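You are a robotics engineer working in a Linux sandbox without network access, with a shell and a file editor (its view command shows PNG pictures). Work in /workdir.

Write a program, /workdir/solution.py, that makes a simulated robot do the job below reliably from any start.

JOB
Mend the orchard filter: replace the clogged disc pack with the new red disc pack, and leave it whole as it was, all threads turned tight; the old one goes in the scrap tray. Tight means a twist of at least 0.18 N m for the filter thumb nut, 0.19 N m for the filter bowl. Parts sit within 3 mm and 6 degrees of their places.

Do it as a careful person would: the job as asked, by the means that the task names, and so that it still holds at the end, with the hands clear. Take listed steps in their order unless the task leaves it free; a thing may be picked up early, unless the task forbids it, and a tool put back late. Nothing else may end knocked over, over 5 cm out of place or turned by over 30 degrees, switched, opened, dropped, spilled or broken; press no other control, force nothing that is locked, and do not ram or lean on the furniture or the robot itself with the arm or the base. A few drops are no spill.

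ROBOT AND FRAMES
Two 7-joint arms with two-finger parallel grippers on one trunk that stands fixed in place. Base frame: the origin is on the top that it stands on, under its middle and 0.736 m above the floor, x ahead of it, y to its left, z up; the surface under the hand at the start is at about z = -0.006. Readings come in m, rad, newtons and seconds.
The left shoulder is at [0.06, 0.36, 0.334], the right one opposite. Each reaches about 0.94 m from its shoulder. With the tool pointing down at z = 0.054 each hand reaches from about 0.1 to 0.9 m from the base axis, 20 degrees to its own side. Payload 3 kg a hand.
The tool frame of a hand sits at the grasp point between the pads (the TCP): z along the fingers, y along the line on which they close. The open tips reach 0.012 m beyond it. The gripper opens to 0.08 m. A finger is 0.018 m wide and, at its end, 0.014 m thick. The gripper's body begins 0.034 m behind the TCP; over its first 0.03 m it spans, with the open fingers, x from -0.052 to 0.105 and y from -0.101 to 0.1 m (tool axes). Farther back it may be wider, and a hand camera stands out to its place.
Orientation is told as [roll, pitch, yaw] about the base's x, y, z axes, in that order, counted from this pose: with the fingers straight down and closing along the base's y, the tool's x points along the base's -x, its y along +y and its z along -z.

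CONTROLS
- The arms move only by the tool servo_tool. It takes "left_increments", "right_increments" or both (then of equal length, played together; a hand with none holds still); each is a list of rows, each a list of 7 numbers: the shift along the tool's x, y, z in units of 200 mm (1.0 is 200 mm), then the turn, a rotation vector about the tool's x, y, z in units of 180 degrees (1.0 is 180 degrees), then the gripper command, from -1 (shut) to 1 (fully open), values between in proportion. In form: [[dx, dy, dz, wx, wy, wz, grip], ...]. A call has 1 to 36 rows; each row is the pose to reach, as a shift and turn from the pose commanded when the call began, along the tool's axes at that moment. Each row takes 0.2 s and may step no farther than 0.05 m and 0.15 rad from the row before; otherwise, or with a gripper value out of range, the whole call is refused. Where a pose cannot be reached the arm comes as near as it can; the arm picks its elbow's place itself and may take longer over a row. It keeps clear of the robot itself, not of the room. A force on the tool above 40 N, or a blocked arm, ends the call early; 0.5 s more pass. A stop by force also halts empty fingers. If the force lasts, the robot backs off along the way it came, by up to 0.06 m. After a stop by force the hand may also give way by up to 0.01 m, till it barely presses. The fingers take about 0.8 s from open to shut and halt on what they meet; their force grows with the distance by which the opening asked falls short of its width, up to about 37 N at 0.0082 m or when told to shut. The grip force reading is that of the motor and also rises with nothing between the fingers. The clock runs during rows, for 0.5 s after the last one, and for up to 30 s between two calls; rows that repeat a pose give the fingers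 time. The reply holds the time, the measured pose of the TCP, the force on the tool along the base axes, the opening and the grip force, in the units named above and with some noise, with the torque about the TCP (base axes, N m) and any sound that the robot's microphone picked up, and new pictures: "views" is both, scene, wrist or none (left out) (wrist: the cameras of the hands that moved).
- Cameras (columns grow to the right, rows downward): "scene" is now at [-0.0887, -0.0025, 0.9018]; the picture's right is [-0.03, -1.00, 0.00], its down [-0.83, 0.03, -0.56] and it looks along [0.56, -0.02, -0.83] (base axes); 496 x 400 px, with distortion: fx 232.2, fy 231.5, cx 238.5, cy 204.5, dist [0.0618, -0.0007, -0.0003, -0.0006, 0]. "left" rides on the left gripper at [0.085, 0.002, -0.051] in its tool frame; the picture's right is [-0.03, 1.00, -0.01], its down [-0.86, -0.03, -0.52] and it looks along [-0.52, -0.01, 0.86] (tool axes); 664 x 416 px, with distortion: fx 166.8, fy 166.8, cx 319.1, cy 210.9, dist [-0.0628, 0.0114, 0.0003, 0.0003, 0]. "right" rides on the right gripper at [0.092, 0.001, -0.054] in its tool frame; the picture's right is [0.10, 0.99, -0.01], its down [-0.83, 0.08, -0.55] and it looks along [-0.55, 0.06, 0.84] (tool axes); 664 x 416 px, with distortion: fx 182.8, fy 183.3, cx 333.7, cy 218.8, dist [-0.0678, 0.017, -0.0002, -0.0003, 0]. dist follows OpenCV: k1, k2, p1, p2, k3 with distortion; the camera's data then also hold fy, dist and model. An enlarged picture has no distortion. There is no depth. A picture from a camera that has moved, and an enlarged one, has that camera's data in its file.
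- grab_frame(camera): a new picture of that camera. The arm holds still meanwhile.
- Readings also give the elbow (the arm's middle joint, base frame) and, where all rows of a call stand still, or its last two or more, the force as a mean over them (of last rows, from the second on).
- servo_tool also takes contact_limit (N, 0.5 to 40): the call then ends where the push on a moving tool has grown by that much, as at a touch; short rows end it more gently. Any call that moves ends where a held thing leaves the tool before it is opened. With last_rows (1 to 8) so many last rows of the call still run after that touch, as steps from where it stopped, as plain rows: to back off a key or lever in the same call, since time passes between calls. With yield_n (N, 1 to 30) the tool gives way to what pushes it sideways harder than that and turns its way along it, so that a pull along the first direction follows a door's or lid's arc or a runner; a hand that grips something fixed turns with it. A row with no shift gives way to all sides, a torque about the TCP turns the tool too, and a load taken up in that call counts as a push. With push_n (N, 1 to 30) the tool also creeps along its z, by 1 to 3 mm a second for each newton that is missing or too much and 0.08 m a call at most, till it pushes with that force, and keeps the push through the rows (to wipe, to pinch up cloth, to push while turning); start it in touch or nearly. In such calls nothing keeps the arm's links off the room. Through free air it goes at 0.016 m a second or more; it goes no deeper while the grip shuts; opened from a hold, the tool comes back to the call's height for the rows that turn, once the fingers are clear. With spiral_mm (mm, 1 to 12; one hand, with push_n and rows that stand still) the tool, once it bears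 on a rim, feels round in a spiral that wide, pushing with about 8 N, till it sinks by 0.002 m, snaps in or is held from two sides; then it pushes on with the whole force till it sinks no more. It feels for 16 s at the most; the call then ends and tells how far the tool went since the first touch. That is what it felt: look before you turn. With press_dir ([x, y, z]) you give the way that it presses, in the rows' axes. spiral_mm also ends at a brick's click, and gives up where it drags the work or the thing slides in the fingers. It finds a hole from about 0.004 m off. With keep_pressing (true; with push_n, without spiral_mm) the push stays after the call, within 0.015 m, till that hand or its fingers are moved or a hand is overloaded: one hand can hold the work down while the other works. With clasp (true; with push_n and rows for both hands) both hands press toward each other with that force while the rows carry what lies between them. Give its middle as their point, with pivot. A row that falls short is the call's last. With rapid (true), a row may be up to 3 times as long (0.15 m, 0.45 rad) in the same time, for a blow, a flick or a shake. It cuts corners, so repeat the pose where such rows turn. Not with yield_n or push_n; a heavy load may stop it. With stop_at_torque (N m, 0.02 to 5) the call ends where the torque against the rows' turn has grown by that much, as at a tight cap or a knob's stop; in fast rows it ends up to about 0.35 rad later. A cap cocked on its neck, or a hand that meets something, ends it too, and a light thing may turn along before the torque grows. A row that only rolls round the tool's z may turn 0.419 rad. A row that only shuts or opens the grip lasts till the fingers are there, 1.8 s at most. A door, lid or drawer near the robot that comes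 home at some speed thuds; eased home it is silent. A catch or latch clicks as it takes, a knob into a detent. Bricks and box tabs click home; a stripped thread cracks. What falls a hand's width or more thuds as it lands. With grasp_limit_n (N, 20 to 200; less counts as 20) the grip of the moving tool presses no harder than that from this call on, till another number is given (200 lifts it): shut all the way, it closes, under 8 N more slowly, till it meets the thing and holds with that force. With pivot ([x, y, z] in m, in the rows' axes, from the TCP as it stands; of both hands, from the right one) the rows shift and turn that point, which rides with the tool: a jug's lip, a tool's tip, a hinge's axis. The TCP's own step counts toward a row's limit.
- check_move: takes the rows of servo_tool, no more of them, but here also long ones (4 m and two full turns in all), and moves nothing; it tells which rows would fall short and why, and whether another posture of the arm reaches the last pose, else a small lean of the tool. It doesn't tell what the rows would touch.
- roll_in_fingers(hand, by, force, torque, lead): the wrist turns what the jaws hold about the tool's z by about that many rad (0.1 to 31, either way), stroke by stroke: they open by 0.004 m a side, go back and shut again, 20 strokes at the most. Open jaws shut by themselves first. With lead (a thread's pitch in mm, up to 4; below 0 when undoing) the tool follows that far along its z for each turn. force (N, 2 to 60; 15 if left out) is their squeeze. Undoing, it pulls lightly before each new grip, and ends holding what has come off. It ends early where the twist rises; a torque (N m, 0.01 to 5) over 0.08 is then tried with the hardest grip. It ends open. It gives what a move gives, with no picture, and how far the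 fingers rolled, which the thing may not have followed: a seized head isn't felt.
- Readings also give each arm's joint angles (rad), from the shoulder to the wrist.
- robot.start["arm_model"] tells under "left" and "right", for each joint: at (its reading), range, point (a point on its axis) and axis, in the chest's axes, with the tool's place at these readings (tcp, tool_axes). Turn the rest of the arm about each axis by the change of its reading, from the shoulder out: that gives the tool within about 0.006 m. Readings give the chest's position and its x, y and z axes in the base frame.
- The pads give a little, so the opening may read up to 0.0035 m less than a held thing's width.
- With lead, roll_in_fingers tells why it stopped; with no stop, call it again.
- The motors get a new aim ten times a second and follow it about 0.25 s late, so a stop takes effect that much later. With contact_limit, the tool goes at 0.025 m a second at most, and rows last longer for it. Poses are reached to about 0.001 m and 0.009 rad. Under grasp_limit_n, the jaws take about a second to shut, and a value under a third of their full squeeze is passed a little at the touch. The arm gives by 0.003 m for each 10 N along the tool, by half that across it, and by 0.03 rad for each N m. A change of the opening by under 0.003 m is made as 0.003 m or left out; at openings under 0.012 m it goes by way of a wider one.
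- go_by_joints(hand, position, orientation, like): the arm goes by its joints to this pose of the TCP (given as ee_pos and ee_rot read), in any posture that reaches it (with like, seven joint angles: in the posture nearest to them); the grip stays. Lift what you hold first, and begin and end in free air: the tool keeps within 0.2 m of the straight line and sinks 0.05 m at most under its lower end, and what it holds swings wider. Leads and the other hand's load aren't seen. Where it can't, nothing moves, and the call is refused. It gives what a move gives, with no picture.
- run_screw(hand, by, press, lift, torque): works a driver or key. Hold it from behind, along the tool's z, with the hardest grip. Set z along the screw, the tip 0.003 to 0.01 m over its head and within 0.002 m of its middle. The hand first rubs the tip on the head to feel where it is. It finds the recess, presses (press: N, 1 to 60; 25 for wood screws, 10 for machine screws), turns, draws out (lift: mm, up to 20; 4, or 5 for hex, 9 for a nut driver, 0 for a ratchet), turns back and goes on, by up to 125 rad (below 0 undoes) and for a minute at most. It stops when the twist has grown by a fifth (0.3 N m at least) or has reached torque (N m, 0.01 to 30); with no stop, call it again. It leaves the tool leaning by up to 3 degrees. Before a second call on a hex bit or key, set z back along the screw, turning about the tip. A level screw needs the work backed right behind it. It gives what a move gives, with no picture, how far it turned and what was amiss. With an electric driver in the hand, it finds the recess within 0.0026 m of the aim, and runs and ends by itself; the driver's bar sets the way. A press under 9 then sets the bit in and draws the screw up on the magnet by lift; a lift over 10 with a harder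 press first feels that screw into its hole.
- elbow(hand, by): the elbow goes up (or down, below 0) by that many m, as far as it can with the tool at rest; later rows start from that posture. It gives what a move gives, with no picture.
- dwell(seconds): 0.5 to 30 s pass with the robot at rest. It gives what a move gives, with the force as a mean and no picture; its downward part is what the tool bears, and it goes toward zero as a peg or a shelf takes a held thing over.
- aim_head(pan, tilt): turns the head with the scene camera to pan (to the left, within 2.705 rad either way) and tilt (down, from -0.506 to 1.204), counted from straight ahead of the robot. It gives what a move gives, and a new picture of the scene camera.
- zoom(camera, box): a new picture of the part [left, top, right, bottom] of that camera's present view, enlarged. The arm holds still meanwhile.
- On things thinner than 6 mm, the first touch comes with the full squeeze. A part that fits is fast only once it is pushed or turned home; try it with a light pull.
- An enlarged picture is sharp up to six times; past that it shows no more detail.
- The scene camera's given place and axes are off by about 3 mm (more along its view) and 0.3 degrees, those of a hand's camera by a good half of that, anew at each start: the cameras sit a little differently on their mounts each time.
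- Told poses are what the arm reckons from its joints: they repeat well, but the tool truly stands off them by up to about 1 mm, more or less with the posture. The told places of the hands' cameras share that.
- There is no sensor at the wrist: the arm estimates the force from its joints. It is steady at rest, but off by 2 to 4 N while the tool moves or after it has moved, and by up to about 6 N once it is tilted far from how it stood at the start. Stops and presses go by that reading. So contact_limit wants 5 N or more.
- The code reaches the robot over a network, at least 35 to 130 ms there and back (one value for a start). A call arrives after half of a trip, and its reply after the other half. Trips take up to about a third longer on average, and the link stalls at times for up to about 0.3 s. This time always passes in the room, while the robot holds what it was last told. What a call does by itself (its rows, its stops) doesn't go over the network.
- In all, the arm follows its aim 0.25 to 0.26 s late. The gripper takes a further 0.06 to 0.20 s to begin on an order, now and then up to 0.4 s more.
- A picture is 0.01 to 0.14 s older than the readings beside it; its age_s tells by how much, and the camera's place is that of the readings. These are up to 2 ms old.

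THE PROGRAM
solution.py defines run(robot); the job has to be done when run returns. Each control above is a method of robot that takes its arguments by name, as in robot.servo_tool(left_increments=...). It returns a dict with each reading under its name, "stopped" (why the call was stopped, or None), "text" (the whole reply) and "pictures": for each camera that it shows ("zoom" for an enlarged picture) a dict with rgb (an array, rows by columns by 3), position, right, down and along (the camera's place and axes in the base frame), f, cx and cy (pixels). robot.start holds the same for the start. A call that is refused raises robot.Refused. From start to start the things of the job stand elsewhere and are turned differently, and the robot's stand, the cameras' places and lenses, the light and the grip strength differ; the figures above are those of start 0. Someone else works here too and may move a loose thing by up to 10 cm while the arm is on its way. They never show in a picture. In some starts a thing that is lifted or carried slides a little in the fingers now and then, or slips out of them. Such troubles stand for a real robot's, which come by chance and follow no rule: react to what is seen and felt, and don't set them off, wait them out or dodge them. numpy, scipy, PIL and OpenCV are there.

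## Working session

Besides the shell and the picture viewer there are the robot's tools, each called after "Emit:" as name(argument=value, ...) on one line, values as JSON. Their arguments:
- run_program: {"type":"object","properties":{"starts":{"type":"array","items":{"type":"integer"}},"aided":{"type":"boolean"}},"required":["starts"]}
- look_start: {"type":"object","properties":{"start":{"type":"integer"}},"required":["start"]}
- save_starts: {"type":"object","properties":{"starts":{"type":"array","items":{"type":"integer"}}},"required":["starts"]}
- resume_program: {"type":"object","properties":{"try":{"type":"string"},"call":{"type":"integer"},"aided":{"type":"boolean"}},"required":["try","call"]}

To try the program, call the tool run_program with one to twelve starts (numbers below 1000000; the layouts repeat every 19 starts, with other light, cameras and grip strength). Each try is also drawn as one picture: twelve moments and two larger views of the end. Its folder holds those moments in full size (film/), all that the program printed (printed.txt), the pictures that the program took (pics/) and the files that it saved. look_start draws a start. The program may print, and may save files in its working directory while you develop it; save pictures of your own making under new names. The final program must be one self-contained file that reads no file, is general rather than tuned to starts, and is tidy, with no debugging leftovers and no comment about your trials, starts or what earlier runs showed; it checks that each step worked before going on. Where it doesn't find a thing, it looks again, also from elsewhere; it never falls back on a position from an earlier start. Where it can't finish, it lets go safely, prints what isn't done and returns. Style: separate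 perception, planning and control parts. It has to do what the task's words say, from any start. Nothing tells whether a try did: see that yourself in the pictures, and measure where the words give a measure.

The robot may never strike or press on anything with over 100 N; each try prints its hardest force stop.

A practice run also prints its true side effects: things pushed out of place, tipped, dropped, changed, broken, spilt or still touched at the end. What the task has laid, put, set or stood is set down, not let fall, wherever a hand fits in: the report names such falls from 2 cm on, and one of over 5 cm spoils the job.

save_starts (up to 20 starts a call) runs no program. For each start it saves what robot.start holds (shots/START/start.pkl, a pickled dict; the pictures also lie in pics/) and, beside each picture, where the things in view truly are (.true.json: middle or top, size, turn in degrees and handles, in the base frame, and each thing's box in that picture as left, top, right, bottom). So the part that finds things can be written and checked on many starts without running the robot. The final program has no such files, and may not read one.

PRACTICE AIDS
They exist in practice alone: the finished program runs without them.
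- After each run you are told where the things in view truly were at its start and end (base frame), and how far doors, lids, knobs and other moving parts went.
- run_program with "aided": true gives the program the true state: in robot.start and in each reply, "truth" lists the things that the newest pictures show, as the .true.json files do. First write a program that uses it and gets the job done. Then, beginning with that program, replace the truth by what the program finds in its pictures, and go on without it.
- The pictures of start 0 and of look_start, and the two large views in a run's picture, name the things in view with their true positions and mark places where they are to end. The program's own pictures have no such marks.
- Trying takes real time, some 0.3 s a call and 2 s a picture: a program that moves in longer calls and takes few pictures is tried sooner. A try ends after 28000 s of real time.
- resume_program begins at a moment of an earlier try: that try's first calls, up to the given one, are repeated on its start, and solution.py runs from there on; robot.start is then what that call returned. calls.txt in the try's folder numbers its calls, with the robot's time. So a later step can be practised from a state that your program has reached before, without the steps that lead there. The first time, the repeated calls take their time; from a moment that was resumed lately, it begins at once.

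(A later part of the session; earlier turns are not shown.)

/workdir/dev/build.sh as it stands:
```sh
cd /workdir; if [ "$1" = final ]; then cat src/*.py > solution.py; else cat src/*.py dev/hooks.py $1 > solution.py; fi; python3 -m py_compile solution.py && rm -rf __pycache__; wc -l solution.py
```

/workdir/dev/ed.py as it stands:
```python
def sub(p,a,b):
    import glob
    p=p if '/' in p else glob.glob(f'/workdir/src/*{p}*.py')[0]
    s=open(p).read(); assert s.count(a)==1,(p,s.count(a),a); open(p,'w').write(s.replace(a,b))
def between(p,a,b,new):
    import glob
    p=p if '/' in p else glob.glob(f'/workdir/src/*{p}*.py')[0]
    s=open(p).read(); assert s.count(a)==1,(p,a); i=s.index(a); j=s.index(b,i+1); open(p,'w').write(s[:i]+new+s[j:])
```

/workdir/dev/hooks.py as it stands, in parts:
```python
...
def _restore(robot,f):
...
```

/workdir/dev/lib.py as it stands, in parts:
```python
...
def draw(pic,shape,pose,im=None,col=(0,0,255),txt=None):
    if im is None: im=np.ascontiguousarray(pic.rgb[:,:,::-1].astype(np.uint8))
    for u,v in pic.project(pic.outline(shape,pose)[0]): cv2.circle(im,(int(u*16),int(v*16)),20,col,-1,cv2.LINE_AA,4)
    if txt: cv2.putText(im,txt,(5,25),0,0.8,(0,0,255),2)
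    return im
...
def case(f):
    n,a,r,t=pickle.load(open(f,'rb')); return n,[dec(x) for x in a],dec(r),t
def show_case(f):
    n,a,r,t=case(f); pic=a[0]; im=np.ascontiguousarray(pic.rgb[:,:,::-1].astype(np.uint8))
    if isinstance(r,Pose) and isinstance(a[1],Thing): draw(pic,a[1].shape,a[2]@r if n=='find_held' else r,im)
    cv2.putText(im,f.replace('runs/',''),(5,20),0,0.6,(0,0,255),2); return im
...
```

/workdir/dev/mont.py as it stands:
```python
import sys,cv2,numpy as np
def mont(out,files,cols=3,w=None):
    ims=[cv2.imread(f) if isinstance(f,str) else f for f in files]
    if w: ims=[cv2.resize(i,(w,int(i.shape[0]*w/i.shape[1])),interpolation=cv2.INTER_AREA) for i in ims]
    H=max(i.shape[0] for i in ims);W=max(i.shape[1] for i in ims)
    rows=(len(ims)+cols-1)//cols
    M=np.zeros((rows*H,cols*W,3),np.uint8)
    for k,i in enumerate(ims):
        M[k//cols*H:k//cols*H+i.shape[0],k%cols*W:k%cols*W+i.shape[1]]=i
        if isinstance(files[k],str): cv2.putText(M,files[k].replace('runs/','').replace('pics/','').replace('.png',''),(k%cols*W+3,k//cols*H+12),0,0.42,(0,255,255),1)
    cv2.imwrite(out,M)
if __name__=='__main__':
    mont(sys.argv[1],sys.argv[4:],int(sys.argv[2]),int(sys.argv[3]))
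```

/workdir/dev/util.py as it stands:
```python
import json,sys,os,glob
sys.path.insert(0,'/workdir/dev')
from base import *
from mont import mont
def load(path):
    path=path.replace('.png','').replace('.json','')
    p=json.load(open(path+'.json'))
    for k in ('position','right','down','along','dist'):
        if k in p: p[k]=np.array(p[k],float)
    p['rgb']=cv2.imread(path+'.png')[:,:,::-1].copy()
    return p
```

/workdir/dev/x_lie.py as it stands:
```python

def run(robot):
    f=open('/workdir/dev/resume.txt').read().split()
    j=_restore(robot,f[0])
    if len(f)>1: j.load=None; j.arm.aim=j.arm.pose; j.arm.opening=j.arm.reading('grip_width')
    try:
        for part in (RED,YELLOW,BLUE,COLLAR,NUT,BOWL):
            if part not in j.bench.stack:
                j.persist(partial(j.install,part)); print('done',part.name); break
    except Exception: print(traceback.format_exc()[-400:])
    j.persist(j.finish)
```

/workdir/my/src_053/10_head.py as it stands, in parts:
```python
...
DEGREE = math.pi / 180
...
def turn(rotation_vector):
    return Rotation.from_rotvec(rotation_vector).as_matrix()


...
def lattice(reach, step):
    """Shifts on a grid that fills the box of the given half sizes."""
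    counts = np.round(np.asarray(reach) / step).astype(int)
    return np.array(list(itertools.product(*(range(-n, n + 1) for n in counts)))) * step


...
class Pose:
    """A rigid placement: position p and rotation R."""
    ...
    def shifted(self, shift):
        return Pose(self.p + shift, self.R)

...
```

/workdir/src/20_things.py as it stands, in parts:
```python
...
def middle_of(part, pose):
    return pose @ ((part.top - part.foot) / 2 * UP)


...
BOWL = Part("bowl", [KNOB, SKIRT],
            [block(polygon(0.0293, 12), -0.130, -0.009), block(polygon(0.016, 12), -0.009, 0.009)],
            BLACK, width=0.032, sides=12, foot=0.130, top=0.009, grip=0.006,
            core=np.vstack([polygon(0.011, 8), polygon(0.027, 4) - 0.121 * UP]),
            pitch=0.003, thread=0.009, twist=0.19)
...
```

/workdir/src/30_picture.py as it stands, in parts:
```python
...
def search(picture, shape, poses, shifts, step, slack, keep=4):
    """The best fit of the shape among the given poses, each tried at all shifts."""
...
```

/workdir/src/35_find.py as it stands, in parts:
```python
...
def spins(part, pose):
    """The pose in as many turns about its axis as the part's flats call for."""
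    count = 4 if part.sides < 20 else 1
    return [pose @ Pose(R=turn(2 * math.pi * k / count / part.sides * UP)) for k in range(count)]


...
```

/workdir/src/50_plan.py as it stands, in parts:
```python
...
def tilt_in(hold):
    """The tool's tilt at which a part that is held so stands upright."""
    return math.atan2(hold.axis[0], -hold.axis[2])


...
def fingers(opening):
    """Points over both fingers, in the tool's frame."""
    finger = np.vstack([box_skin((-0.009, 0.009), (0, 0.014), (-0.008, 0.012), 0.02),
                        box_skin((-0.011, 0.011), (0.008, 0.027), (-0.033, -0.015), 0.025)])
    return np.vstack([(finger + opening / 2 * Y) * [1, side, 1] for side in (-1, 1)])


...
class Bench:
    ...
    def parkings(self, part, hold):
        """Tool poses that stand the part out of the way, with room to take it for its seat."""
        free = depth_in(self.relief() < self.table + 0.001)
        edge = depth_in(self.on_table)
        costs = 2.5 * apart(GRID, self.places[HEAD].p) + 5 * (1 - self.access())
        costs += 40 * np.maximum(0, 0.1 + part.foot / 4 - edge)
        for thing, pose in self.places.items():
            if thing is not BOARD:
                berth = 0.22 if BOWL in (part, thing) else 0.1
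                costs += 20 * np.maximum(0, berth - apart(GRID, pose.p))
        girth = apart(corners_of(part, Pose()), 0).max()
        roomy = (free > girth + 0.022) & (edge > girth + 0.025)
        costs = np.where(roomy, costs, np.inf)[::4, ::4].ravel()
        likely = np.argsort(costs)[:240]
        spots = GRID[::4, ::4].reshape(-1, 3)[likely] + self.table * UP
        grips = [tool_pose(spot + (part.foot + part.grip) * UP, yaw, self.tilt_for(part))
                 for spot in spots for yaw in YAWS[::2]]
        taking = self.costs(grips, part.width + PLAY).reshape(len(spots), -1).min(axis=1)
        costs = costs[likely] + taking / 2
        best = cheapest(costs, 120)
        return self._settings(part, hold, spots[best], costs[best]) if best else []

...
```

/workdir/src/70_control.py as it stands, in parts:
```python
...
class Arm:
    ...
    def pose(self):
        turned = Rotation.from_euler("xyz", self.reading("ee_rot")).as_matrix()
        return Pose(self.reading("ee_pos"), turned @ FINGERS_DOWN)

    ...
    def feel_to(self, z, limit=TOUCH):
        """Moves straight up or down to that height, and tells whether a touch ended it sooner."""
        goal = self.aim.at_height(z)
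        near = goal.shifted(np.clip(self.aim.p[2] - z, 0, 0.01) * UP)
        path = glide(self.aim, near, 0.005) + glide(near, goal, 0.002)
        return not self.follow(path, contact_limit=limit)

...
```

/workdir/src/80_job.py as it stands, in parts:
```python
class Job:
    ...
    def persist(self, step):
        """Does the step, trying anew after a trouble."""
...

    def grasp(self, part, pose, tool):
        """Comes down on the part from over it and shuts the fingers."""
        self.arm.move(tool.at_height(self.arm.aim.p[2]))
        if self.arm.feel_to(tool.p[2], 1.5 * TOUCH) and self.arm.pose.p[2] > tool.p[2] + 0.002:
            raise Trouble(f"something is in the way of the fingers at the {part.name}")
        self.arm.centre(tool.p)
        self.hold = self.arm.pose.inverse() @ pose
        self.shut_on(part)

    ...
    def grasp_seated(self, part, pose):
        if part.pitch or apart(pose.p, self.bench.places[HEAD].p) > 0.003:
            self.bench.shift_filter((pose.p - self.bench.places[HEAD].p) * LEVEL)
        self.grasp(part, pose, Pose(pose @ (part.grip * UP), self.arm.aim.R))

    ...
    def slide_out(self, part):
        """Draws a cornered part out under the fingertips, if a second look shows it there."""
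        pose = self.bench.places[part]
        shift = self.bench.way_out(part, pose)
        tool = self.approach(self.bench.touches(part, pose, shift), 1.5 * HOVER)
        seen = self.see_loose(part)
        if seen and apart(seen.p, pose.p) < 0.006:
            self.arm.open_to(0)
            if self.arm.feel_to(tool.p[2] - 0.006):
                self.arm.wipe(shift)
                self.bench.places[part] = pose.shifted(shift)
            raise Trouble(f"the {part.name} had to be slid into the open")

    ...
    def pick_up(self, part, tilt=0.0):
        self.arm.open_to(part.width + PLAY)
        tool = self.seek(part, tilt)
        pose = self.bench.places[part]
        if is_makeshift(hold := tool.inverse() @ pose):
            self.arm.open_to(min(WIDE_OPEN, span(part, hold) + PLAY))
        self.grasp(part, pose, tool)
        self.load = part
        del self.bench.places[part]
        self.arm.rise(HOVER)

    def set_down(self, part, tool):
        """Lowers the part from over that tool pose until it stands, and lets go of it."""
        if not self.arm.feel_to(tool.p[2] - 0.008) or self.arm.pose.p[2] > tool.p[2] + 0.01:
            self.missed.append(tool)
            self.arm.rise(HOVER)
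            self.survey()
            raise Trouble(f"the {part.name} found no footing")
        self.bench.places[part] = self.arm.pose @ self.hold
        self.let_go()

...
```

```bash
cd /workdir && grep -v "PRED\|UNCLEAR\|check:" runs/060_start5032/dev.log | cut -c1-175 | head -60
```

```text
[3 715] install thumb nut
[3 715] pick_up thumb nut
[6 718]    at [504.  57. 106.] yaw 0 tilt 30 gaps [117. 117. 114.  92.] q [0.6 0.8 0.1 1.4 0.2 1.4 0.5]
[8 719]    find_loose thumb nut [0.32, 0.9] off [-0.1  0.1 15.2] lean 37.0 ERR [ 0.3 -0.3  0.5] lean 37.0/37 1.2s
[8 719] TROUBLE the arm has no room to get there
[11 728]    at [456.  57.  37.] yaw 180 tilt -36 gaps [  7.   7. -42. -60.] q [ 0.2  0.7  0.6  1.7  0.   1.3 -2.4]
[13 729]    find_loose thumb nut [0.33, 0.92] off [ 0.4 -0.4 15.7] lean 36.8 ERR [ 0.6 -0.6  0.8] lean 36.8/37 1.2s
[15 736]     servo_tool stopped in row 17 (right hand): TOUCH z 41.7 F [ 3.8 -1.   2.4] Tz 0.02 w 0.0
[16 739] TROUBLE the thumb nut had to be slid into the open
[18 741] install thumb nut
[18 741] pick_up thumb nut
[21 746]    at [478.  87. 142.] yaw 120 tilt 30 gaps [64. 46. 30. 14.] q [ 0.9  0.6  0.2  1.7 -0.6  1.2 -0.8]
[23 747]    find_loose thumb nut [0.12, 0.38] NONE 1.2s
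[25 751]    at [459.  69. 258.] yaw 150 tilt 30 gaps [192. 148. 130. 130.] q [ 0.7  0.2  0.2  2.1 -0.7  1.  -1.2]
[30 761]    at [505.  48. 106.] yaw -15 tilt 30 gaps [114. 114.  81.  70.] q [ 0.6  0.7 -0.1  1.6  0.5  1.3  0.6]
[32 762]    find_loose thumb nut [0.32, 0.9] off [-2.5 -4.6 15.3] lean 37.0 ERR [ 0.2 -0.4  0.6] lean 37.0/37 1.1s
[32 762] TROUBLE the arm has no room to get there
[34 766]    at [456.  57.  37.] yaw 0 tilt 36 gaps [ 13.  13. -42. -60.] q [ 0.7  0.7 -0.   1.7  0.4  1.3  0.5]
[36 767]    find_loose thumb nut [0.41, 0.95] off [ 0.  -0.  15.1] lean 37.0 ERR [ 0.2 -0.5  0.4] lean 37.0/37 1.3s
[38 774]     servo_tool stopped in row 18 (right hand): TOUCH z 41.9 F [ 2.5 -2.1  0.3] Tz 0.03 w 0.0
[39 776] TROUBLE the thumb nut had to be slid into the open
[41 779] install thumb nut
[41 779] pick_up thumb nut
[44 782]    at [547.  32. 106.] yaw -30 tilt 30 gaps [113. 113.  91.  69.] q [ 0.6  0.7 -0.1  1.6  0.5  1.2  0.7]
[46 783]    find_loose thumb nut [0.17, 0.43] NONE 1.2s
[49 792]    at [461.  82. 258.] yaw 150 tilt 30 gaps [163. 146. 130. 130.] q [ 0.8  0.2  0.2  2.  -0.7  1.  -1.2]
[54 800]    at [505.  57. 106.] yaw 0 tilt 30 gaps [117. 117. 114.  92.] q [ 0.7  0.8 -0.1  1.4  0.3  1.4  0.5]
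[56 801]    find_loose thumb nut [0.33, 0.89] off [-0.4 -0.1 15.2] lean 36.8 ERR [ 0.3 -0.6  0.5] lean 36.8/37 1.2s
[56 801] TROUBLE the arm has no room to get there
[59 811]    at [456.  56.  37.] yaw 180 tilt -36 gaps [  7.   7. -43. -61.] q [ 0.3  0.7  0.4  1.7  0.1  1.3 -2.5]
[61 812]    find_loose thumb nut [0.34, 0.92] off [ 0.3  0.2 15.3] lean 36.4 ERR [ 0.7 -0.5  0.4] lean 36.4/37 1.3s
[63 819]     servo_tool stopped in row 17 (right hand): TOUCH z 41.6 F [ 2.6 -1.6  0.7] Tz -0.09 w 0.0
[64 821] TROUBLE the thumb nut had to be slid into the open
[66 824] install thumb nut
[66 824] pick_up thumb nut
[69 829]    at [478.  87. 142.] yaw 120 tilt 30 gaps [64. 46. 30. 14.] q [ 1.   0.6  0.   1.7 -0.5  1.2 -0.8]
[71 830]    find_loose thumb nut [0.11, 0.57] NONE 1.2s
[73 834]    at [459.  68. 258.] yaw 150 tilt 30 gaps [192. 164. 130. 130.] q [ 0.9  0.2  0.   2.1 -0.7  1.  -1.3]
[78 843]    at [505.  47. 106.] yaw -15 tilt 30 gaps [114. 114.  81.  70.] q [ 0.7  0.7 -0.2  1.6  0.5  1.3  0.6]
[80 844]    find_loose thumb nut [0.31, 0.88] off [-2.4 -3.3 15.3] lean 37.2 ERR [0.3 0.1 0.6] lean 37.2/37 1.2s
[80 844] TROUBLE the arm has no room to get there
[83 854]    at [456.  57.  37.] yaw 180 tilt -36 gaps [  7.   7. -42. -60.] q [ 0.5  0.7  0.2  1.7  0.2  1.3 -2.6]
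[85 855]    find_loose thumb nut [0.33, 0.92] off [ 0.5 -0.4 15.4] lean 36.8 ERR [ 0.8 -0.3  0.6] lean 36.8/37 1.3s
[87 861]     servo_tool stopped in row 17 (right hand): TOUCH z 41.6 F [ 3.9 -2.5  0.9] Tz -0.02 w 0.0
[88 864] TROUBLE the thumb nut had to be slid into the open
[90 867] install thumb nut
[90 867] pick_up thumb nut
[93 872]    at [478.  87. 142.] yaw 120 tilt 30 gaps [64. 46. 30. 14.] q [ 1.1  0.6 -0.1  1.7 -0.4  1.1 -0.9]
[95 873]    find_loose thumb nut [0.12, 0.55] NONE 1.2s
[97 877]    at [459.  69. 258.] yaw 150 tilt 30 gaps [181. 148. 130. 130.] q [ 1.1  0.2 -0.2  2.1 -0.6  0.9 -1.3]
[102 886]    at [559. -72. 106.] yaw -15 tilt 30 gaps [110. 110. 108. 108.] q [ 0.7  0.8 -0.4  1.6  0.6  1.4  0.3]
[104 887]    find_loose thumb nut [0.21, 0.63] NONE 1.2s
[107 895]    at [352.  65. 150.] yaw 120 tilt 30 gaps [67. 48. 30. 21.] q [ 1.3  0.4 -0.1  2.  -0.4  1.1 -0.7]
[109 896]    find_loose thumb nut [0.47, 0.62] NONE 1.2s
[111 902]    at [502.  56. 106.] yaw 0 tilt 30 gaps [117. 117. 114.  92.] q [ 0.9  0.9 -0.3  1.4  0.5  1.4  0.4]
[113 903]    find_loose thumb nut [0.36, 0.9] off [ 1.5  1.  15.1] lean 37.5 ERR [ 0.  -0.1  0.4] lean 37.5/37 1.2s
[113 903] TROUBLE the arm has no room to get there
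[115 907]    at [455.  57.  37.] yaw 0 tilt 36 gaps [ 13.  13. -43. -61.] q [ 0.9  0.7 -0.3  1.7  0.6  1.4  0.4]
[117 908]    find_loose thumb nut [0.41, 0.94] off [ 0.1  0.3 15.6] lean 37.3 ERR [0.1 0.2 0.6] lean 37.3/37 1.3s
[119 915]     servo_tool stopped in row 17 (right hand): TOUCH z 41.8 F [ 3.  -1.9  2.6] Tz -0.04 w 0.0
```

```bash
cd /workdir && grep -v "PRED\|UNCLEAR\|check:" runs/060_start5032/dev.log | cut -c1-175 | tail -22;  grep "UNCLEAR\|check:" runs/060_start5032/dev.log | cut -c1-175 | head -12
```

```text
[163 988]    at [458.  60.  18.] yaw 17 tilt 42 gaps [ 14. -62. -80. -95.] q [ 0.9  0.9 -0.2  1.4  0.4  1.6  0.2]
[165 989]    find_loose thumb nut [0.47, 0.96] off [ 0.1  0.  16. ] lean 36.2 ERR [-0.5  0.2  0.7] lean 36.2/36 1.5s
[168 996]     servo_tool stopped in row 13 (right hand): TOUCH z 22.8 F [ 5.  -1.9  2.1] Tz -0.07 w 0.049
[168 996] TROUBLE something is in the way of the fingers at the thumb nut
[169 997] install thumb nut
[169 997] pick_up thumb nut
[172 1000]    at [504.  58. 106.] yaw 0 tilt 30 gaps [117. 117. 114.  92.] q [ 0.8  0.9 -0.3  1.4  0.5  1.4  0.4]
[174 1001]    find_loose thumb nut [0.33, 0.88] off [-0.  -0.2 14.8] lean 36.0 ERR [-0.5  0.1  0.1] lean 36.0/36 1.2s
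[176 1005]    at [458.  59.  19.] yaw 18 tilt 38 gaps [  20.  -61.  -88. -106.] q [ 0.9  0.8 -0.2  1.5  0.4  1.5  0.2]
[178 1005]    find_loose thumb nut [0.44, 0.96] off [ 0.1  0.2 15.5] lean 36.1 ERR [-0.4  0.3  0.3] lean 36.1/36 1.3s
[181 1013]     servo_tool stopped in row 14 (right hand): TOUCH z 22.6 F [ 1.8 -1.8  2.7] Tz -0.14 w 0.049
[181 1013] TROUBLE something is in the way of the fingers at the thumb nut
[182 1014] install thumb nut
[182 1014] pick_up thumb nut
[185 1017]    at [504.  58. 106.] yaw 0 tilt 30 gaps [117. 117. 113.  91.] q [ 0.8  0.8 -0.3  1.4  0.5  1.4  0.4]
[187 1018]    find_loose thumb nut [0.38, 0.89] off [ 0.  -0.1 15.4] lean 36.2 ERR [-0.4  0.1  0.5] lean 36.2/36 1.3s
[189 1022]    at [458.  60.  18.] yaw 19 tilt 46 gaps [  10.  -62.  -94. -112.] q [ 0.9  0.9 -0.2  1.3  0.4  1.7  0.2]
[191 1023]    find_loose thumb nut [0.44, 0.93] off [ 0.2  0.1 15.3] lean 36.1 ERR [-0.2  0.2  0.4] lean 36.1/36 1.4s
[194 1030]     servo_tool stopped in row 15 (right hand): TOUCH z 21.5 F [ 5.9 -1.5  0.6] Tz -0.26 w 0.049
[194 1030] TROUBLE something is in the way of the fingers at the thumb nut
[195 1031] finish
[198 1039]    at [ 400. -600.  420.] yaw 0 tilt 0 gaps [170. 170. 170. 170.] q [ 0.4 -0.7 -0.8  2.3 -0.5  1.4 -0.2]
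```

```bash
cd /workdir && python3 - <<'E'
exec(open('/workdir/dev/ed.py').read())
sub('job','''    def grasp(self, part, pose, tool):
        """Comes down on the part from over it and shuts the fingers."""
''','''    def grasp(self, part, pose, tool, leeway):
        """Comes down on the part, at least to within the leeway, and shuts the fingers."""
''')
sub('job','self.arm.pose.p[2] > tool.p[2] + 0.002:','self.arm.pose.p[2] > tool.p[2] + leeway:')
sub('job','self.arm.aim.R))','self.arm.aim.R), leeway=0.002)')
sub('job','        self.grasp(part, pose, tool)\n','        self.grasp(part, pose, tool, leeway=0.005)\n')
sub('job','pose.shifted(shift)\n','pose.shifted(0.4 * shift)\n')
sub('plan','berth = 0.22 if','berth = 0.25 if')
E
sh dev/build.sh dev/x_lie.py; ls runs/060_start5032/b1[5-9]*; echo /workdir/runs/060_start5032/b169.pkl > dev/resume.txt; python3 dev/t48.py "[(3,3)]" | cut -c1-600
```

```text
1907 solution.py
runs/060_start5032/b168.pkl
runs/060_start5032/b169.pkl
runs/060_start5032/b181.pkl
runs/060_start5032/b182.pkl
runs/060_start5032/b194.pkl
(3, 3) risk [0. 0. 0. 0. 0.] cost mean 1.49 worst [9. 9. 9. 9.] dist [0.4  0.2  0.21 0.18 0.27]
[(0, 0, 9.0), (0, 1, 9.0), (1, 0, 9.0), (1, 1, 9.0), (4, 0, 9.0), (4, 1, 9.0), (5, 0, 9.0), (5, 1, 9.0), (7, 0, 9.0), (7, 1, 9.0), (9, 0, 9.0), (9, 1, 9.0), (10, 0, 9.0), (10, 1, 9.0), (11, 0, 3.6), (12, 0, 9.0), (12, 1, 9.0), (13, 0, 9.0), (13, 1, 9.0), (14, 0, 9.0), (14, 1, 9.0), (15, 0, 9.0), (15, 1, 9.0), (16, 0, 9.0), (16, 1, 9.0), (18, 0, 9.0), (18, 1, 9.0)]
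```

Emit:
resume_program(try="060_start5032", call=656, aided=true)

```text
start 5032: the program ran to its end; ended at 1245 s after 157 calls; force stops 0; side effects: none; picture: runs/061_start5032/film.png
truly, at the start (base frame, m): filter head middle [0.415, -0.022, 0.077], turned 124.0 degrees; red disc pack middle [0.614, -0.109, 0.016], turned 155.0 degrees; yellow disc pack middle [0.415, -0.022, 0.099], turned 124.0 degrees; blue disc pack middle [0.415, -0.022, 0.121], turned 124.0 degrees; filter collar middle [0.415, -0.022, 0.137], turned 124.0 degrees; filter thumb nut middle [0.415, -0.022, 0.151], turned -138.0 degrees; filter bowl middle [0.415, -0.022, 0.124], turned 124.0 degrees; clogged disc pack middle [0.415, -0.022, 0.077], turned 124.0 degrees; filter scrap top [0.195, 0.214, 0.002], turned 160.0 degrees; orchard filter leaflet middle [0.239, -0.211, 0.131], turned 139.0 degrees; filter spares board middle [0.603, -0.187, 0.007], turned 92.0 degrees
truly, at the end (base frame, m): filter head middle [0.415, -0.022, 0.077], turned 124.0 degrees; red disc pack middle [0.415, -0.022, 0.077], turned 151.0 degrees; yellow disc pack middle [0.415, -0.022, 0.099], turned 132.0 degrees; blue disc pack middle [0.415, -0.022, 0.121], turned 169.0 degrees; filter collar middle [0.415, -0.021, 0.137], turned 134.0 degrees; filter thumb nut middle [0.415, -0.022, 0.15], turned -16.0 degrees; filter bowl middle [0.4, 0.18, 0.068], turned 78.0 degrees; clogged disc pack middle [0.19, 0.215, 0.013], turned 14.0 degrees; filter scrap top [0.195, 0.214, 0.002], turned 160.0 degrees; orange t-shirt middle [0.555, -0.532, 0.036], its own corners (two of the hem, then the upper outer ends) [[0.599, -0.481, 0.006], [0.564, -0.525, 0.006], [0.462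, -0.493, 0.005], [0.649, -0.543, 0.005]], the middle of its top edge [0.478, -0.602, 0.006], 21% lying open; small wash basket middle [0.545, -0.528, 0.031], turned 138.0 degrees
Trying again, since the thumb nut found no footing.
Trying again, since the thumb nut found no footing.
Trying again, since the thumb nut did not sit well in the fingers.
done thumb nut
```

```bash
cd /workdir && grep -v "PRED\|UNCLEAR\|check:" runs/061_start5032/dev.log | cut -c1-175 | head -50
```

```text
[3 998] install thumb nut
[3 998] pick_up thumb nut
[6 1002]    at [504.  58. 106.] yaw 0 tilt 30 gaps [117. 117. 114.  92.] q [ 0.8  0.9 -0.3  1.4  0.5  1.4  0.4]
[8 1003]    find_loose thumb nut [0.35, 0.87] off [ 0.3  0.2 14.6] lean 36.1 ERR [-0.2  0.5  0. ] lean 36.1/36 1.3s
[10 1006]    at [458.  60.  18.] yaw 18 tilt 42 gaps [ 14. -62. -80. -95.] q [ 0.9  0.9 -0.2  1.4  0.4  1.6  0.2]
[12 1007]    find_loose thumb nut [0.44, 0.94] off [ 0.  -0.4 15.7] lean 36.2 ERR [-0.1  0.   0.4] lean 36.2/36 1.4s
[21 1020] park thumb nut
[23 1023]    at [627. -38.  20.] yaw 0 tilt 0 gaps [47. 47. 47. 11.] q [ 0.9  0.8 -0.4  1.8  0.5  0.7  0.2]
[25 1028] survey
[28 1035]    at [ 400. -600.  420.] yaw 0 tilt 0 gaps [170. 170. 170. 170.] q [ 0.5 -0.8 -0.8  2.3 -0.5  1.5 -0.1]
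[29 1035] TROUBLE the thumb nut found no footing
[29 1035] install thumb nut
[29 1035] park thumb nut
[30 1040] elbow     elbow [-0.1 -0.5 -0.4  2.3 -0.2  1.3 -0.4] None
[33 1049]    at [597.  22.  20.] yaw 0 tilt 0 gaps [54. 54. 54.  1.] q [ 0.5  0.7  0.1  1.8 -0.1  0.7  0.7]
[35 1054] survey
[38 1062]    at [ 400. -600.  420.] yaw 0 tilt 0 gaps [170. 170. 170. 170.] q [-0.1 -0.5 -0.4  2.3 -0.2  1.3 -0.4]
[39 1062] TROUBLE the thumb nut found no footing
[39 1062] install thumb nut
[39 1062] park thumb nut
[42 1073]    at [632. -13.  20.] yaw 150 tilt 0 gaps [47. 47. 47. 42.] q [ 0.6  0.7 -0.   1.7  0.   0.7 -2.1]
[43 1077]     servo_tool stopped in row 13 (right hand): TOUCH z 13.2 F [ 1.  -2.5 -0.1] Tz 0.04 w 0.0282
[45 1079] TROUBLE the thumb nut did not sit well in the fingers
[46 1080] install thumb nut
[46 1080] pick_up thumb nut
[49 1084]    at [596.  23. 100.] yaw 135 tilt 30 gaps [107. 107. 107.  72.] q [ 1.1  0.7 -0.4  1.8 -0.4  0.8 -1.2]
[51 1084]    find_loose thumb nut [0.87, 0.87] off [-0.7  0.6 14.6] lean 0.0 ERR [ 0.4 -0.6  0.4] lean 0.0/0 1.0s
[53 1090]    at [630. -12.  13.] yaw 30 tilt 0 gaps [32. 32. 32. 32.] q [ 0.9  0.8 -0.4  1.7  0.4  0.7 -0.2]
[55 1091]    find_loose thumb nut [0.97, 0.97] off [-0.4 -0.1  8.2] lean 0.0 ERR [ 0.  -0.6  0.6] lean 0.0/0 1.1s
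[65 1103]    find_held thumb nut [0.97] hold [-0.1 -0.1  6.9] tilt -0.1 (was [0.1 0.1 6.3] -0.1) ERR [ 0.  -0.6  0.7] lean 0.0/0 0.1s
[65 1103] put_on thumb nut
[67 1108]    at [415. -22. 157.] yaw 150 tilt -0 gaps [112. 104. 104. 104.] q [ 1.  -0.  -0.1  2.4  0.   0.7 -1.7]
[69 1109]    find_upright collar [0.98] off [0.5 0.7 0.6] lean 0.0 ERR [ 0.3 -0.6  0.9] lean 0.0/0 0.1s
[72 1111]    find_held thumb nut [0.92] hold [ 0.1 -0.   6.8] tilt -0.2 (was [-0.1 -0.1  6.9] -0.1) ERR [ 0.2  0.3 -0.2] lean 0.3/0 0.1s
[78 1118]     servo_tool stopped in row 7 (right hand): TOUCH z 164.8 F [ 0.6 -1.  -1.3] Tz 0.1 w 0.0282
[80 1122]     servo_tool stopped in row 2 (right hand): TOUCH z 164.4 F [ 1.5 -1.9  0. ] Tz -0.04 w 0.0282
[83 1126] screw_on thumb nut
[86 1129]    at [415. -22. 157.] yaw 30 tilt 0 gaps [112. 104. 104. 104.] q [ 0.9  0.  -0.2  2.4  0.   0.7  0.2]
[88 1130]    find_upright thumb nut [0.99] off [0.2 0.2 2.8] lean 0.0 ERR [-0.  -0.2  0.1] lean 0.0/0 0.1s
[124 1212]     servo_tool stopped in row 10 (right hand): the torque grew by the amount asked; the commanded pose is now the measured one z 155.9 F [ 2.3 -2.7 -0.5] Tz -0.35 w
[136 1223]     mean twist -0.052 gf 0
[147 1232]     mean twist 0.333 gf 35
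[152 1237]    at [415. -22. 157.] yaw 30 tilt 0 gaps [112. 104. 104. 104.] q [ 0.7  0.   0.   2.4 -0.   0.7  0.2]
[154 1238]    find_upright thumb nut [0.98] off [-0.3 -0.1 -3.9] lean 0.0 ERR [-0.3 -0.3  0.4] lean 0.0/0 0.1s
[154 1238] finish
[157 1245]    at [ 400. -600.  420.] yaw 0 tilt 0 gaps [170. 170. 170. 170.] q [ 0.4 -0.7 -0.8  2.3 -0.4  1.4 -0.2]
```

View /workdir/my/a_3_3.png

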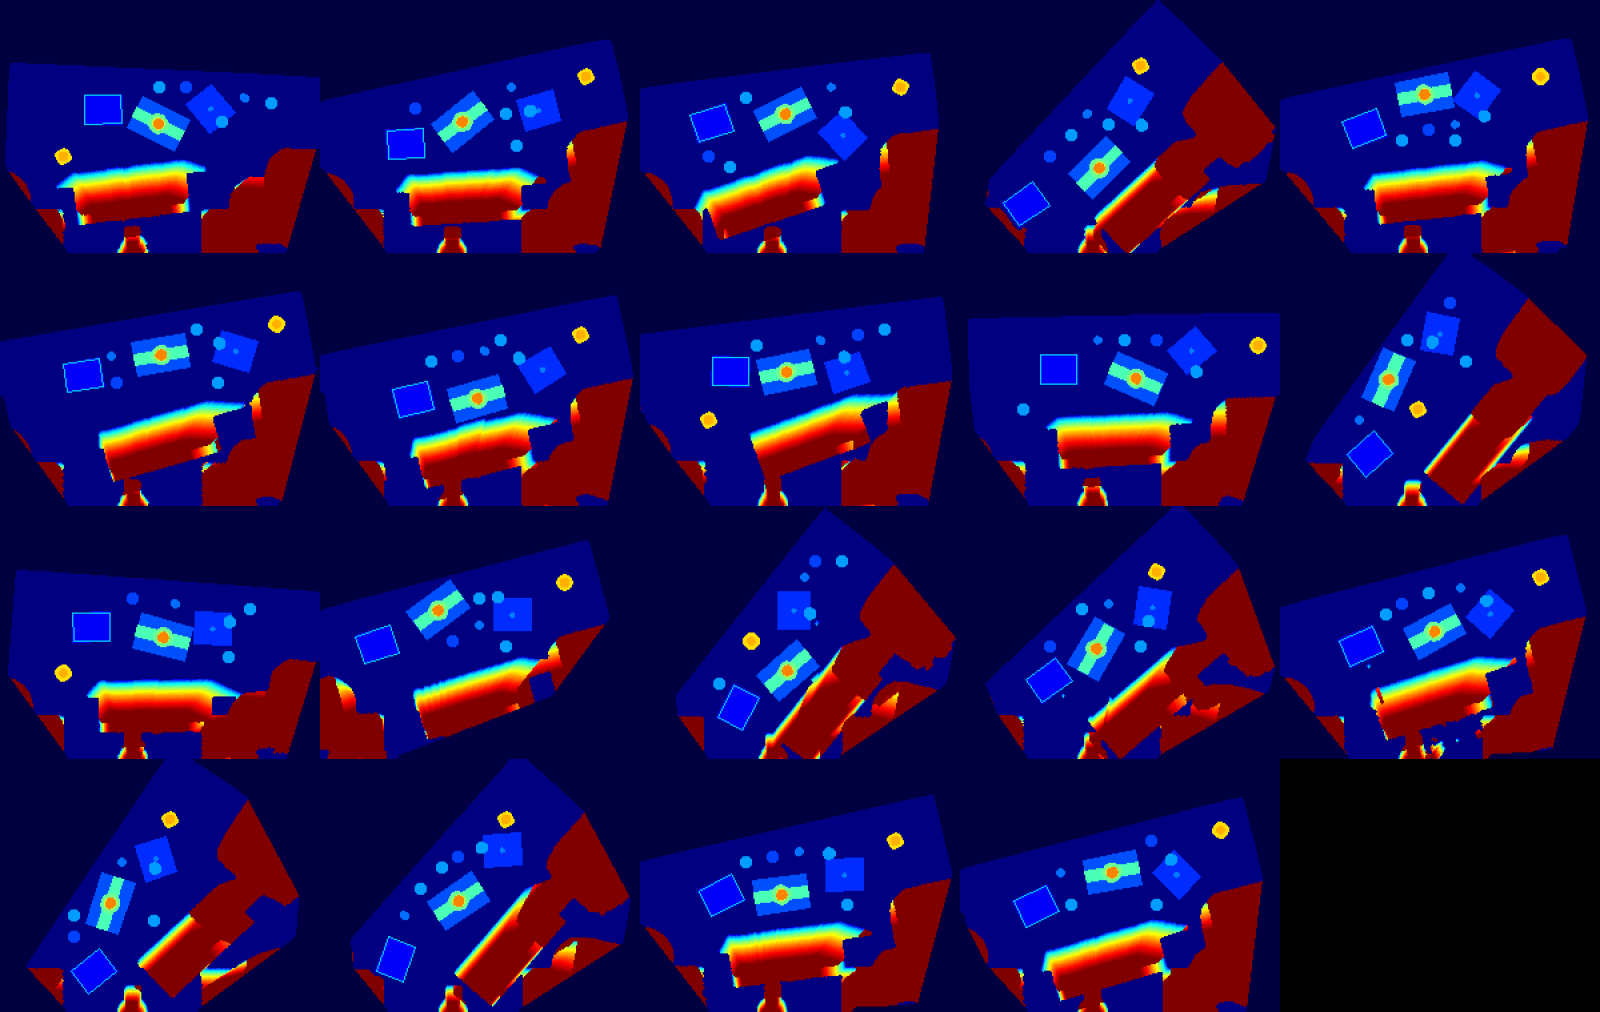

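```bash
cd /workdir && python3 - <<'E'
exec(open('/workdir/dev/ed.py').read())
sub('job','''        if not self.arm.feel_to(tool.p[2] - 0.008) or self.arm.pose.p[2] > tool.p[2] + 0.01:
''','''        touched = any(self.arm.feel_to(tool.p[2] - depth) for depth in (0.008, 0.018))
        if not touched or self.arm.pose.p[2] > tool.p[2] + 0.01:
''')
E
cat > dev/x_rem.py <<'E'

def run(robot):
    f=open('/workdir/dev/resume.txt').read().split()
    j=_restore(robot,f[0])
    try: j.persist(partial(j.remove,globals()[f[1]])); print('done')
    except Exception: print(traceback.format_exc()[-400:])
    j.persist(j.finish)
E
sh dev/build.sh dev/x_rem.py; echo /workdir/runs/053_start5005/b047.pkl BOWL > dev/resume.txt
```

```text
1904 solution.py
```

Emit:
resume_program(try="053_start5005", call=47, aided=true)

```text
start 5005: the program ran to its end; ended at 175 s after 36 calls; force stops 0; side effects: none; picture: runs/062_start5005/film.png
truly, at the start (base frame, m): filter head middle [0.477, -0.162, 0.069], turned 67.0 degrees; red disc pack middle [0.499, -0.391, 0.007], turned 79.0 degrees; yellow disc pack middle [0.477, -0.162, 0.092], turned 67.0 degrees; blue disc pack middle [0.477, -0.162, 0.114], turned 67.0 degrees; filter collar middle [0.477, -0.162, 0.13], turned 67.0 degrees; filter thumb nut middle [0.477, -0.162, 0.142], turned 67.0 degrees; filter bowl middle [0.477, -0.162, 0.119], turned -12.0 degrees; clogged disc pack middle [0.477, -0.162, 0.07], turned 67.0 degrees; filter scrap top [0.507, 0.128, -0.005], turned 90.0 degrees; scrap tray middle [0.507, 0.128, 0.006], turned 90.0 degrees; filter spares board middle [0.578, -0.371, 0.0], turned 131.0 degrees
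truly, at the end (base frame, m): filter head middle [0.477, -0.162, 0.069], turned 67.0 degrees; red disc pack middle [0.499, -0.391, 0.007], turned 79.0 degrees; yellow disc pack middle [0.477, -0.162, 0.092], turned 67.0 degrees; blue disc pack middle [0.477, -0.162, 0.114], turned 67.0 degrees; filter collar middle [0.477, -0.162, 0.13], turned 67.0 degrees; filter thumb nut middle [0.477, -0.162, 0.142], turned 67.0 degrees; filter bowl middle [0.58, -0.641, 0.02], turned -33.0 degrees; clogged disc pack middle [0.477, -0.162, 0.07], turned 67.0 degrees; filter scrap top [0.507, 0.128, -0.005], turned 90.0 degrees; orange t-shirt middle [0.229, -0.593, 0.028], its own corners (two of the hem, then the upper outer ends) [[0.296, -0.59, -0.002], [0.24, -0.595, -0.002], [0.194, -0.499, -0.002], [0.285, -0.669, -0.002]], the middle of its top edge [0.126, -0.584, -0.002], 21% lying open; small wash basket middle [0.225, -0.583, 0.024], turned 91.0 degrees
done
```

```bash
cd /workdir && grep -v "PRED\|UNCLEAR\|check:" runs/062_start5005/dev.log | cut -c1-175 | head -60
```

```text
[3 89] remove bowl
[3 89] pick_up bowl
[6 93]    at [604. -24. 223.] yaw 135 tilt 30 gaps [165. 165. 131. 131.] q [ 0.8  0.4  0.1  1.9 -0.7  1.  -1.1]
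[8 94]    find_loose bowl [0.18, 0.57] NONE 10.8s
[10 107]    at [604. -24. 253.] yaw 135 tilt 30 gaps [222. 222. 222. 222.] q [ 0.6  0.3  0.   1.9 -0.6  1.  -1.3]
[14 118]    at [480. -49. 223.] yaw 120 tilt 30 gaps [178. 159. 129. 129.] q [ 0.8  0.2  0.1  2.1 -0.6  1.2 -0.8]
[16 118]    find_loose bowl [0.32, 0.87] off [ 0.3  0.4 80.4] lean 64.9 ERR [ 2.1 -1.3  1. ] lean 64.9/65 11.8s
[18 135]    at [500. -93.  76.] yaw 13 tilt 21 gaps [-0. -0. -0. -0.] q [ 0.6  0.4 -0.1  2.1  0.2  1.   0.2]
[20 136]    find_loose bowl [0.28, 0.68] off [-0.5  1.  80.4] lean 61.1 ERR [-0.2 -0.5 -3.3] lean 61.1/65 13.1s
[29 158]    find_held bowl [0.59, 0.61] hold [-6.   0.   2.1] tilt 58.3 (was [-5.8  0.2  0.3] 82.1) ERR [-16.5  -4.4 -23.5] lean 37.3/65 0.5s
[29 158] park bowl
[31 165]    at [ 599. -621.  129.] yaw 60 tilt 58 gaps [111. 111. 111. 104.] q [ 0.2  0.6 -0.5  1.8 -0.7  1.2 -0.9]
[32 168]     servo_tool stopped in row 14 (right hand): TOUCH z 124.2 F [-2.4  1.   2.3] Tz 0.06 w 0.0309
[34 171] finish
[36 175]    at [ 400. -600.  420.] yaw 0 tilt 0 gaps [175. 175. 175. 175.] q [ 0.1 -0.6 -0.6  2.3 -0.3  1.3 -0.4]
```

```bash
cd /workdir && grep -h "find_held" runs/0[3-6]*/dev.log | grep -E "\[[0-9.]+, [0-9.]+\]" | cut -c1-170; python3 - <<'E'
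exec(open('/workdir/dev/lib.py').read())
f='runs/062_start5005/f029_find_held.pkl'
n,a,r,t=case(f); im=show_case(f); im2=draw(a[0],BOWL.shape,a[2]@a[3],col=(0,255,0))
mont('my/a.png',[im,im2,show_case('runs/062_start5005/f020_find_loose.pkl'),show_case('runs/062_start5005/f016_find_loose.pkl')],2,660)
E
```

```text
[478 723]    find_held bowl [0.53, 0.76] hold [-0.6 -0.  13.7] tilt -0.0 (was [-0.5 -0.1  6.6] -0.1) ERR [ 0.1  0.  -0.5] lean 0.2/0 0.3s
[324 489]    find_held yellow disc pack [0.47, 0.84] hold [-12.   -0.1  13.3] tilt 42.1 (was [-5.5 -0.1  6.1] 42.2) ERR [ 0.1 -0.4 -0.1] lean 0.3/0 0.4s
[47 84]    find_held bowl [0.6, 0.73] hold [ 0.4 -0.  10.9] tilt 0.4 (was [ 0.3 -0.7  5.9] -0.0) ERR [-0.   0.4  0.8] lean 0.4/0 0.3s
[49 92]    find_held bowl [0.53, 0.8] hold [-0.   0.  13.3] tilt 0.0 (was [ 0.  -0.4  6.1] 0.1) ERR [ 0.2 -0.4 -0.6] lean 0.2/0 0.3s
[289 458]    find_held blue disc pack [0.33, 0.74] hold [ 0.6 -0.1 21.7] tilt 0.1 (was [0.2 0.5 8.3] 0.1) ERR [0.5 0.7 0.2] lean 0.0/0 0.4s
[71 134]    find_held bowl [0.39, 0.7] hold [-1. -0. 16.] tilt -0.4 (was [-0.1  0.1  6.8] -0.0) ERR [ 0.7 -0.3  0.1] lean 0.5/1 0.3s
[153 271]    find_held yellow disc pack [0.52, 0.83] hold [-10.8  -0.2  12.1] tilt 41.9 (was [-5.2 -0.1  5.9] 42.0) ERR [-0.4  0.1 -0.3] lean 0.6/1 0.3s
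[235 381]    find_held red disc pack [0.35, 0.8] hold [-10.9  -0.1  13.7] tilt 44.7 (was [-5.5 -0.1  5.3] 44.9) ERR [0.7 0.1 0.5] lean 0.5/2 0.4s
[196 337]    find_held clogged disc pack [0.41, 0.76] hold [-15.2   0.1  17.5] tilt 42.3 (was [-5.2 -0.5  6.3] 42.2) ERR [ 0.5 -0.1 -0.1] lean 0.2/0 0.4s
[29 158]    find_held bowl [0.59, 0.61] hold [-6.   0.   2.1] tilt 58.3 (was [-5.8  0.2  0.3] 82.1) ERR [-16.5  -4.4 -23.5] lean 37.3/65 0.5s
```

View /workdir/my/a.png

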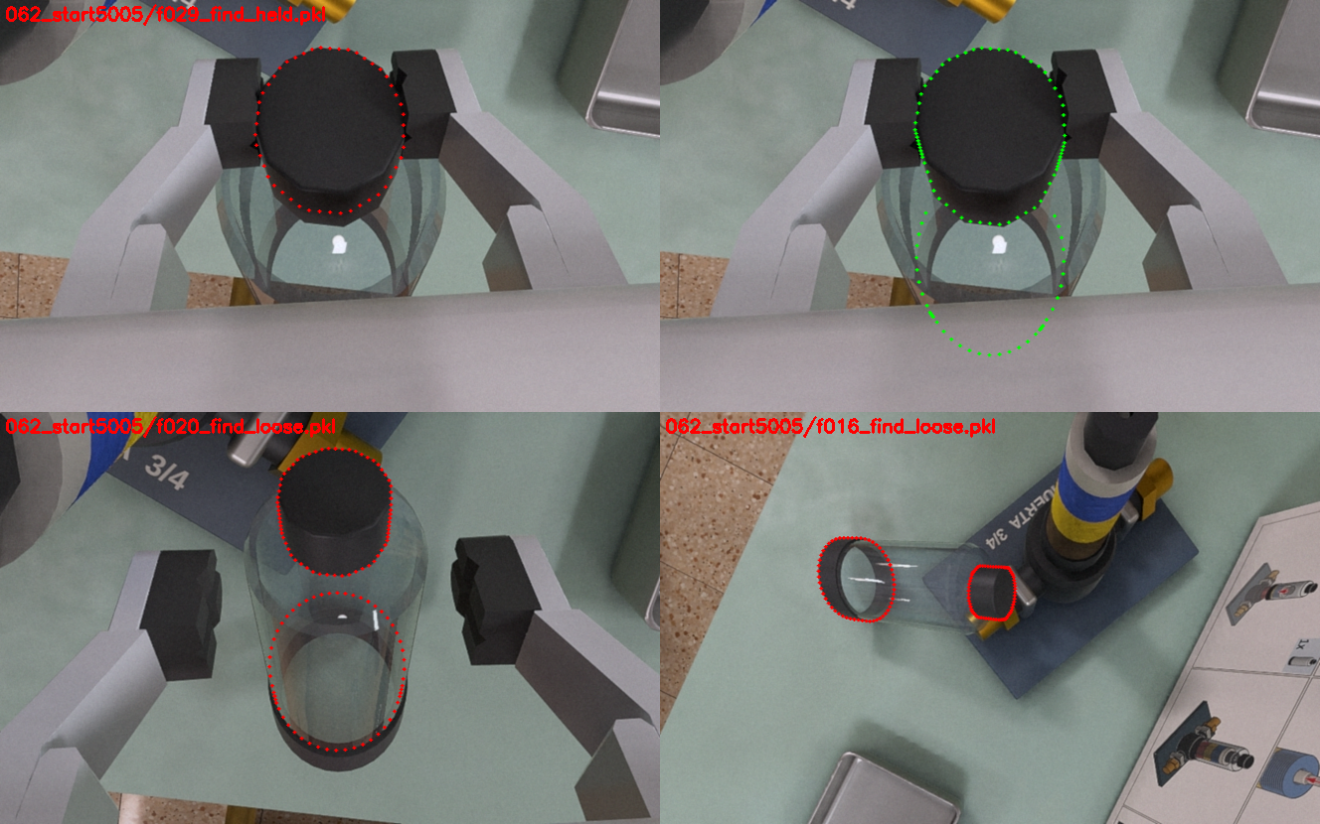

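```bash
cd /workdir && cat > dev/t56.py <<'E'
exec(open('/workdir/dev/lib.py').read())
import multiprocessing as mp
NAME={'collar':'filter collar','thumb nut':'filter thumb nut','bowl':'filter bowl'}
def new(picture, part, tool, hold):
    fits=[]
    for reach, tilts in ((0.002, [0]), (0.014, range(-24, 25, 4))):
        poses = [pose for tilt in math.pi - tilt_in(hold) + np.radians(tilts) for pose in spins(part, tool @ Pose(hold.p * [1, 0, 1], turn(tilt * Y)))]
        fits.append(search(picture, part.shape, poses, lattice((reach, 0, reach), 0.001) @ tool.R.T, 0.001,
                     (0.005, 0.0005, 0.005, 0.003, 0.1, 0.1), keep=6))
    return fits
def one(f):
    try: n,a,r,t=case(f)
    except Exception: return
    if len(a)!=4 or not isinstance(a[3],Pose): return
    part=a[1]; o=t.get(NAME.get(part.name,part.name))
    if not o or r is None: return
    t0=time.process_time(); fits=new(*a); t0=time.process_time()-t0
    e=lambda p:[*(1000*(middle_of(part,p)-o['centre'])),p.lean/DEGREE-o['tilt']]
    return f,part.name,[x.support for x in fits],e(a[2]@r),e(fits[0].pose),e(fits[1].pose),t0
with mp.Pool() as p: R=[r for r in p.map(one,sorted(glob.glob('runs/0[3-6]*/f*held.pkl')),8) if r]
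pickle.dump(R,open('/tmp/held.pkl','wb'))
E
time python3 dev/t56.py; python3 - <<'E'
import pickle,numpy as np
np.set_printoptions(precision=2,suppress=True,linewidth=200)
R=pickle.load(open('/tmp/held.pkl','rb')); print(len(R))
for name in sorted({r[1] for r in R}):
    Q=[r for r in R if r[1]==name]
    old=np.array([r[3] for r in Q]); new=np.array([r[5] if r[2][1]>r[2][0]+0.08 else r[4] for r in Q])
    print(name,len(Q),'old',np.percentile(abs(old),90,axis=0),abs(old).max(0),'new',np.percentile(abs(new),90,axis=0),abs(new).max(0),'t %.1f'%max(r[6] for r in Q))
for r in R:
    if r[2][1]>r[2][0]+0.04 or r[2][0]<0.6: print(r[0][5:],r[1],np.array(r[2]),*map(np.array,r[3:6]))
E
```

```text
1336
blue disc pack 221 old [0.7  0.63 0.68 0.68] [  1.2    1.22   1.57 179.89] new [0.75 0.64 0.69 0.83] [  1.19   1.29   1.74 179.89] t 0.5
bowl 222 old [0.78 0.77 0.94 0.46] [16.5   4.39 23.55 27.7 ] new [0.77 0.68 0.92 0.47] [2.11 1.56 1.5  2.37] t 0.8
clogged disc pack 83 old [0.63 0.6  0.63 1.12] [  1.12   1.06   1.09 179.9 ] new [0.66 0.64 0.75 2.  ] [  1.16   1.08   1.09 179.84] t 0.5
collar 221 old [0.61 0.65 0.69 0.32] [  1.26   1.37   1.07 179.98] new [0.61 0.63 0.69 0.31] [  1.25   1.38   1.06 180.  ] t 0.5
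red disc pack 145 old [0.63 0.72 0.7  1.52] [1.2  1.29 1.47 2.83] new [0.66 0.73 0.67 1.58] [1.22 1.24 1.17 2.85] t 0.5
thumb nut 228 old [0.62 0.75 0.67 0.59] [  1.75   1.69   1.14 179.93] new [0.58 0.66 0.64 0.42] [  1.08   1.12   1.02 179.83] t 0.7
yellow disc pack 216 old [0.68 0.7  0.65 1.44] [  1.1    1.1    1.42 179.88] new [0.69 0.71 0.68 1.55] [  1.06   1.1    1.46 179.75] t 0.5
032_start52/f041_find_held.pkl bowl [0.64 0.82] [1.65 1.93 3.28 0.26] [1.69 2.   3.23 0.37] [0.47 0.67 0.16 0.18]
035_start20/f478_find_held.pkl bowl [0.55 0.78] [ 0.09  0.02 -0.53  0.2 ] [ 0.37 -0.45  3.09  0.53] [ 0.14  0.06 -0.54  0.19]
035_start35/f324_find_held.pkl yellow disc pack [0.46 0.85] [ 0.13 -0.42 -0.14  0.34] [ 0.13 -0.49  4.55  1.07] [ 0.13 -0.47  0.01  1.03]
036_start103/f047_find_held.pkl bowl [0.66 0.81] [-0.05  0.37  0.76  0.41] [1.03 1.21 3.06 0.71] [-0.15  0.12  0.52  0.32]
036_start105/f049_find_held.pkl bowl [0.55 0.81] [ 0.22 -0.38 -0.55  0.23] [ 0.61 -0.17  2.66  1.1 ] [ 0.31 -0.37 -0.48  0.14]
036_start109/f289_find_held.pkl blue disc pack [0.33 0.73] [0.5  0.68 0.2  0.04] [-1.97  2.96 14.87  0.76] [0.51 0.67 0.2  0.03]
039_start1002/f071_find_held.pkl bowl [0.39 0.72] [ 0.67 -0.31  0.11 -0.48] [ 1.53  1.35  6.21 -0.4 ] [ 0.47 -0.08  0.09 -0.36]
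039_start1004/f053_find_held.pkl bowl [0.75 0.81] [-0.28  0.15 -0.01  0.14] [0.19 0.68 0.8  0.24] [-0.35  0.03 -0.27  0.07]
044_start225/f210_find_held.pkl red disc pack [0.72 0.8 ] [-1.1  -0.74 -1.26 -2.47] [-1.15 -0.71 -1.17 -1.83] [-1.15 -0.63 -0.94 -0.75]
053_start2008/f153_find_held.pkl yellow disc pack [0.53 0.86] [-0.37  0.14 -0.33 -0.37] [-0.38  0.02  2.97  0.58] [-0.34  0.1  -0.2   0.06]
053_start5001/f235_find_held.pkl red disc pack [0.37 0.83] [ 0.72  0.15  0.53 -1.54] [ 0.34  0.46 11.63  2.36] [ 0.84  0.08  0.72 -1.21]
053_start5042/f196_find_held.pkl clogged disc pack [0.4  0.77] [ 0.45 -0.09 -0.07  0.18] [ 0.47  0.01 15.02  1.28] [ 0.45 -0.05 -0.03  1.18]
real	6m51.170s
user	9m51.164s
sys	0m19.443s
```

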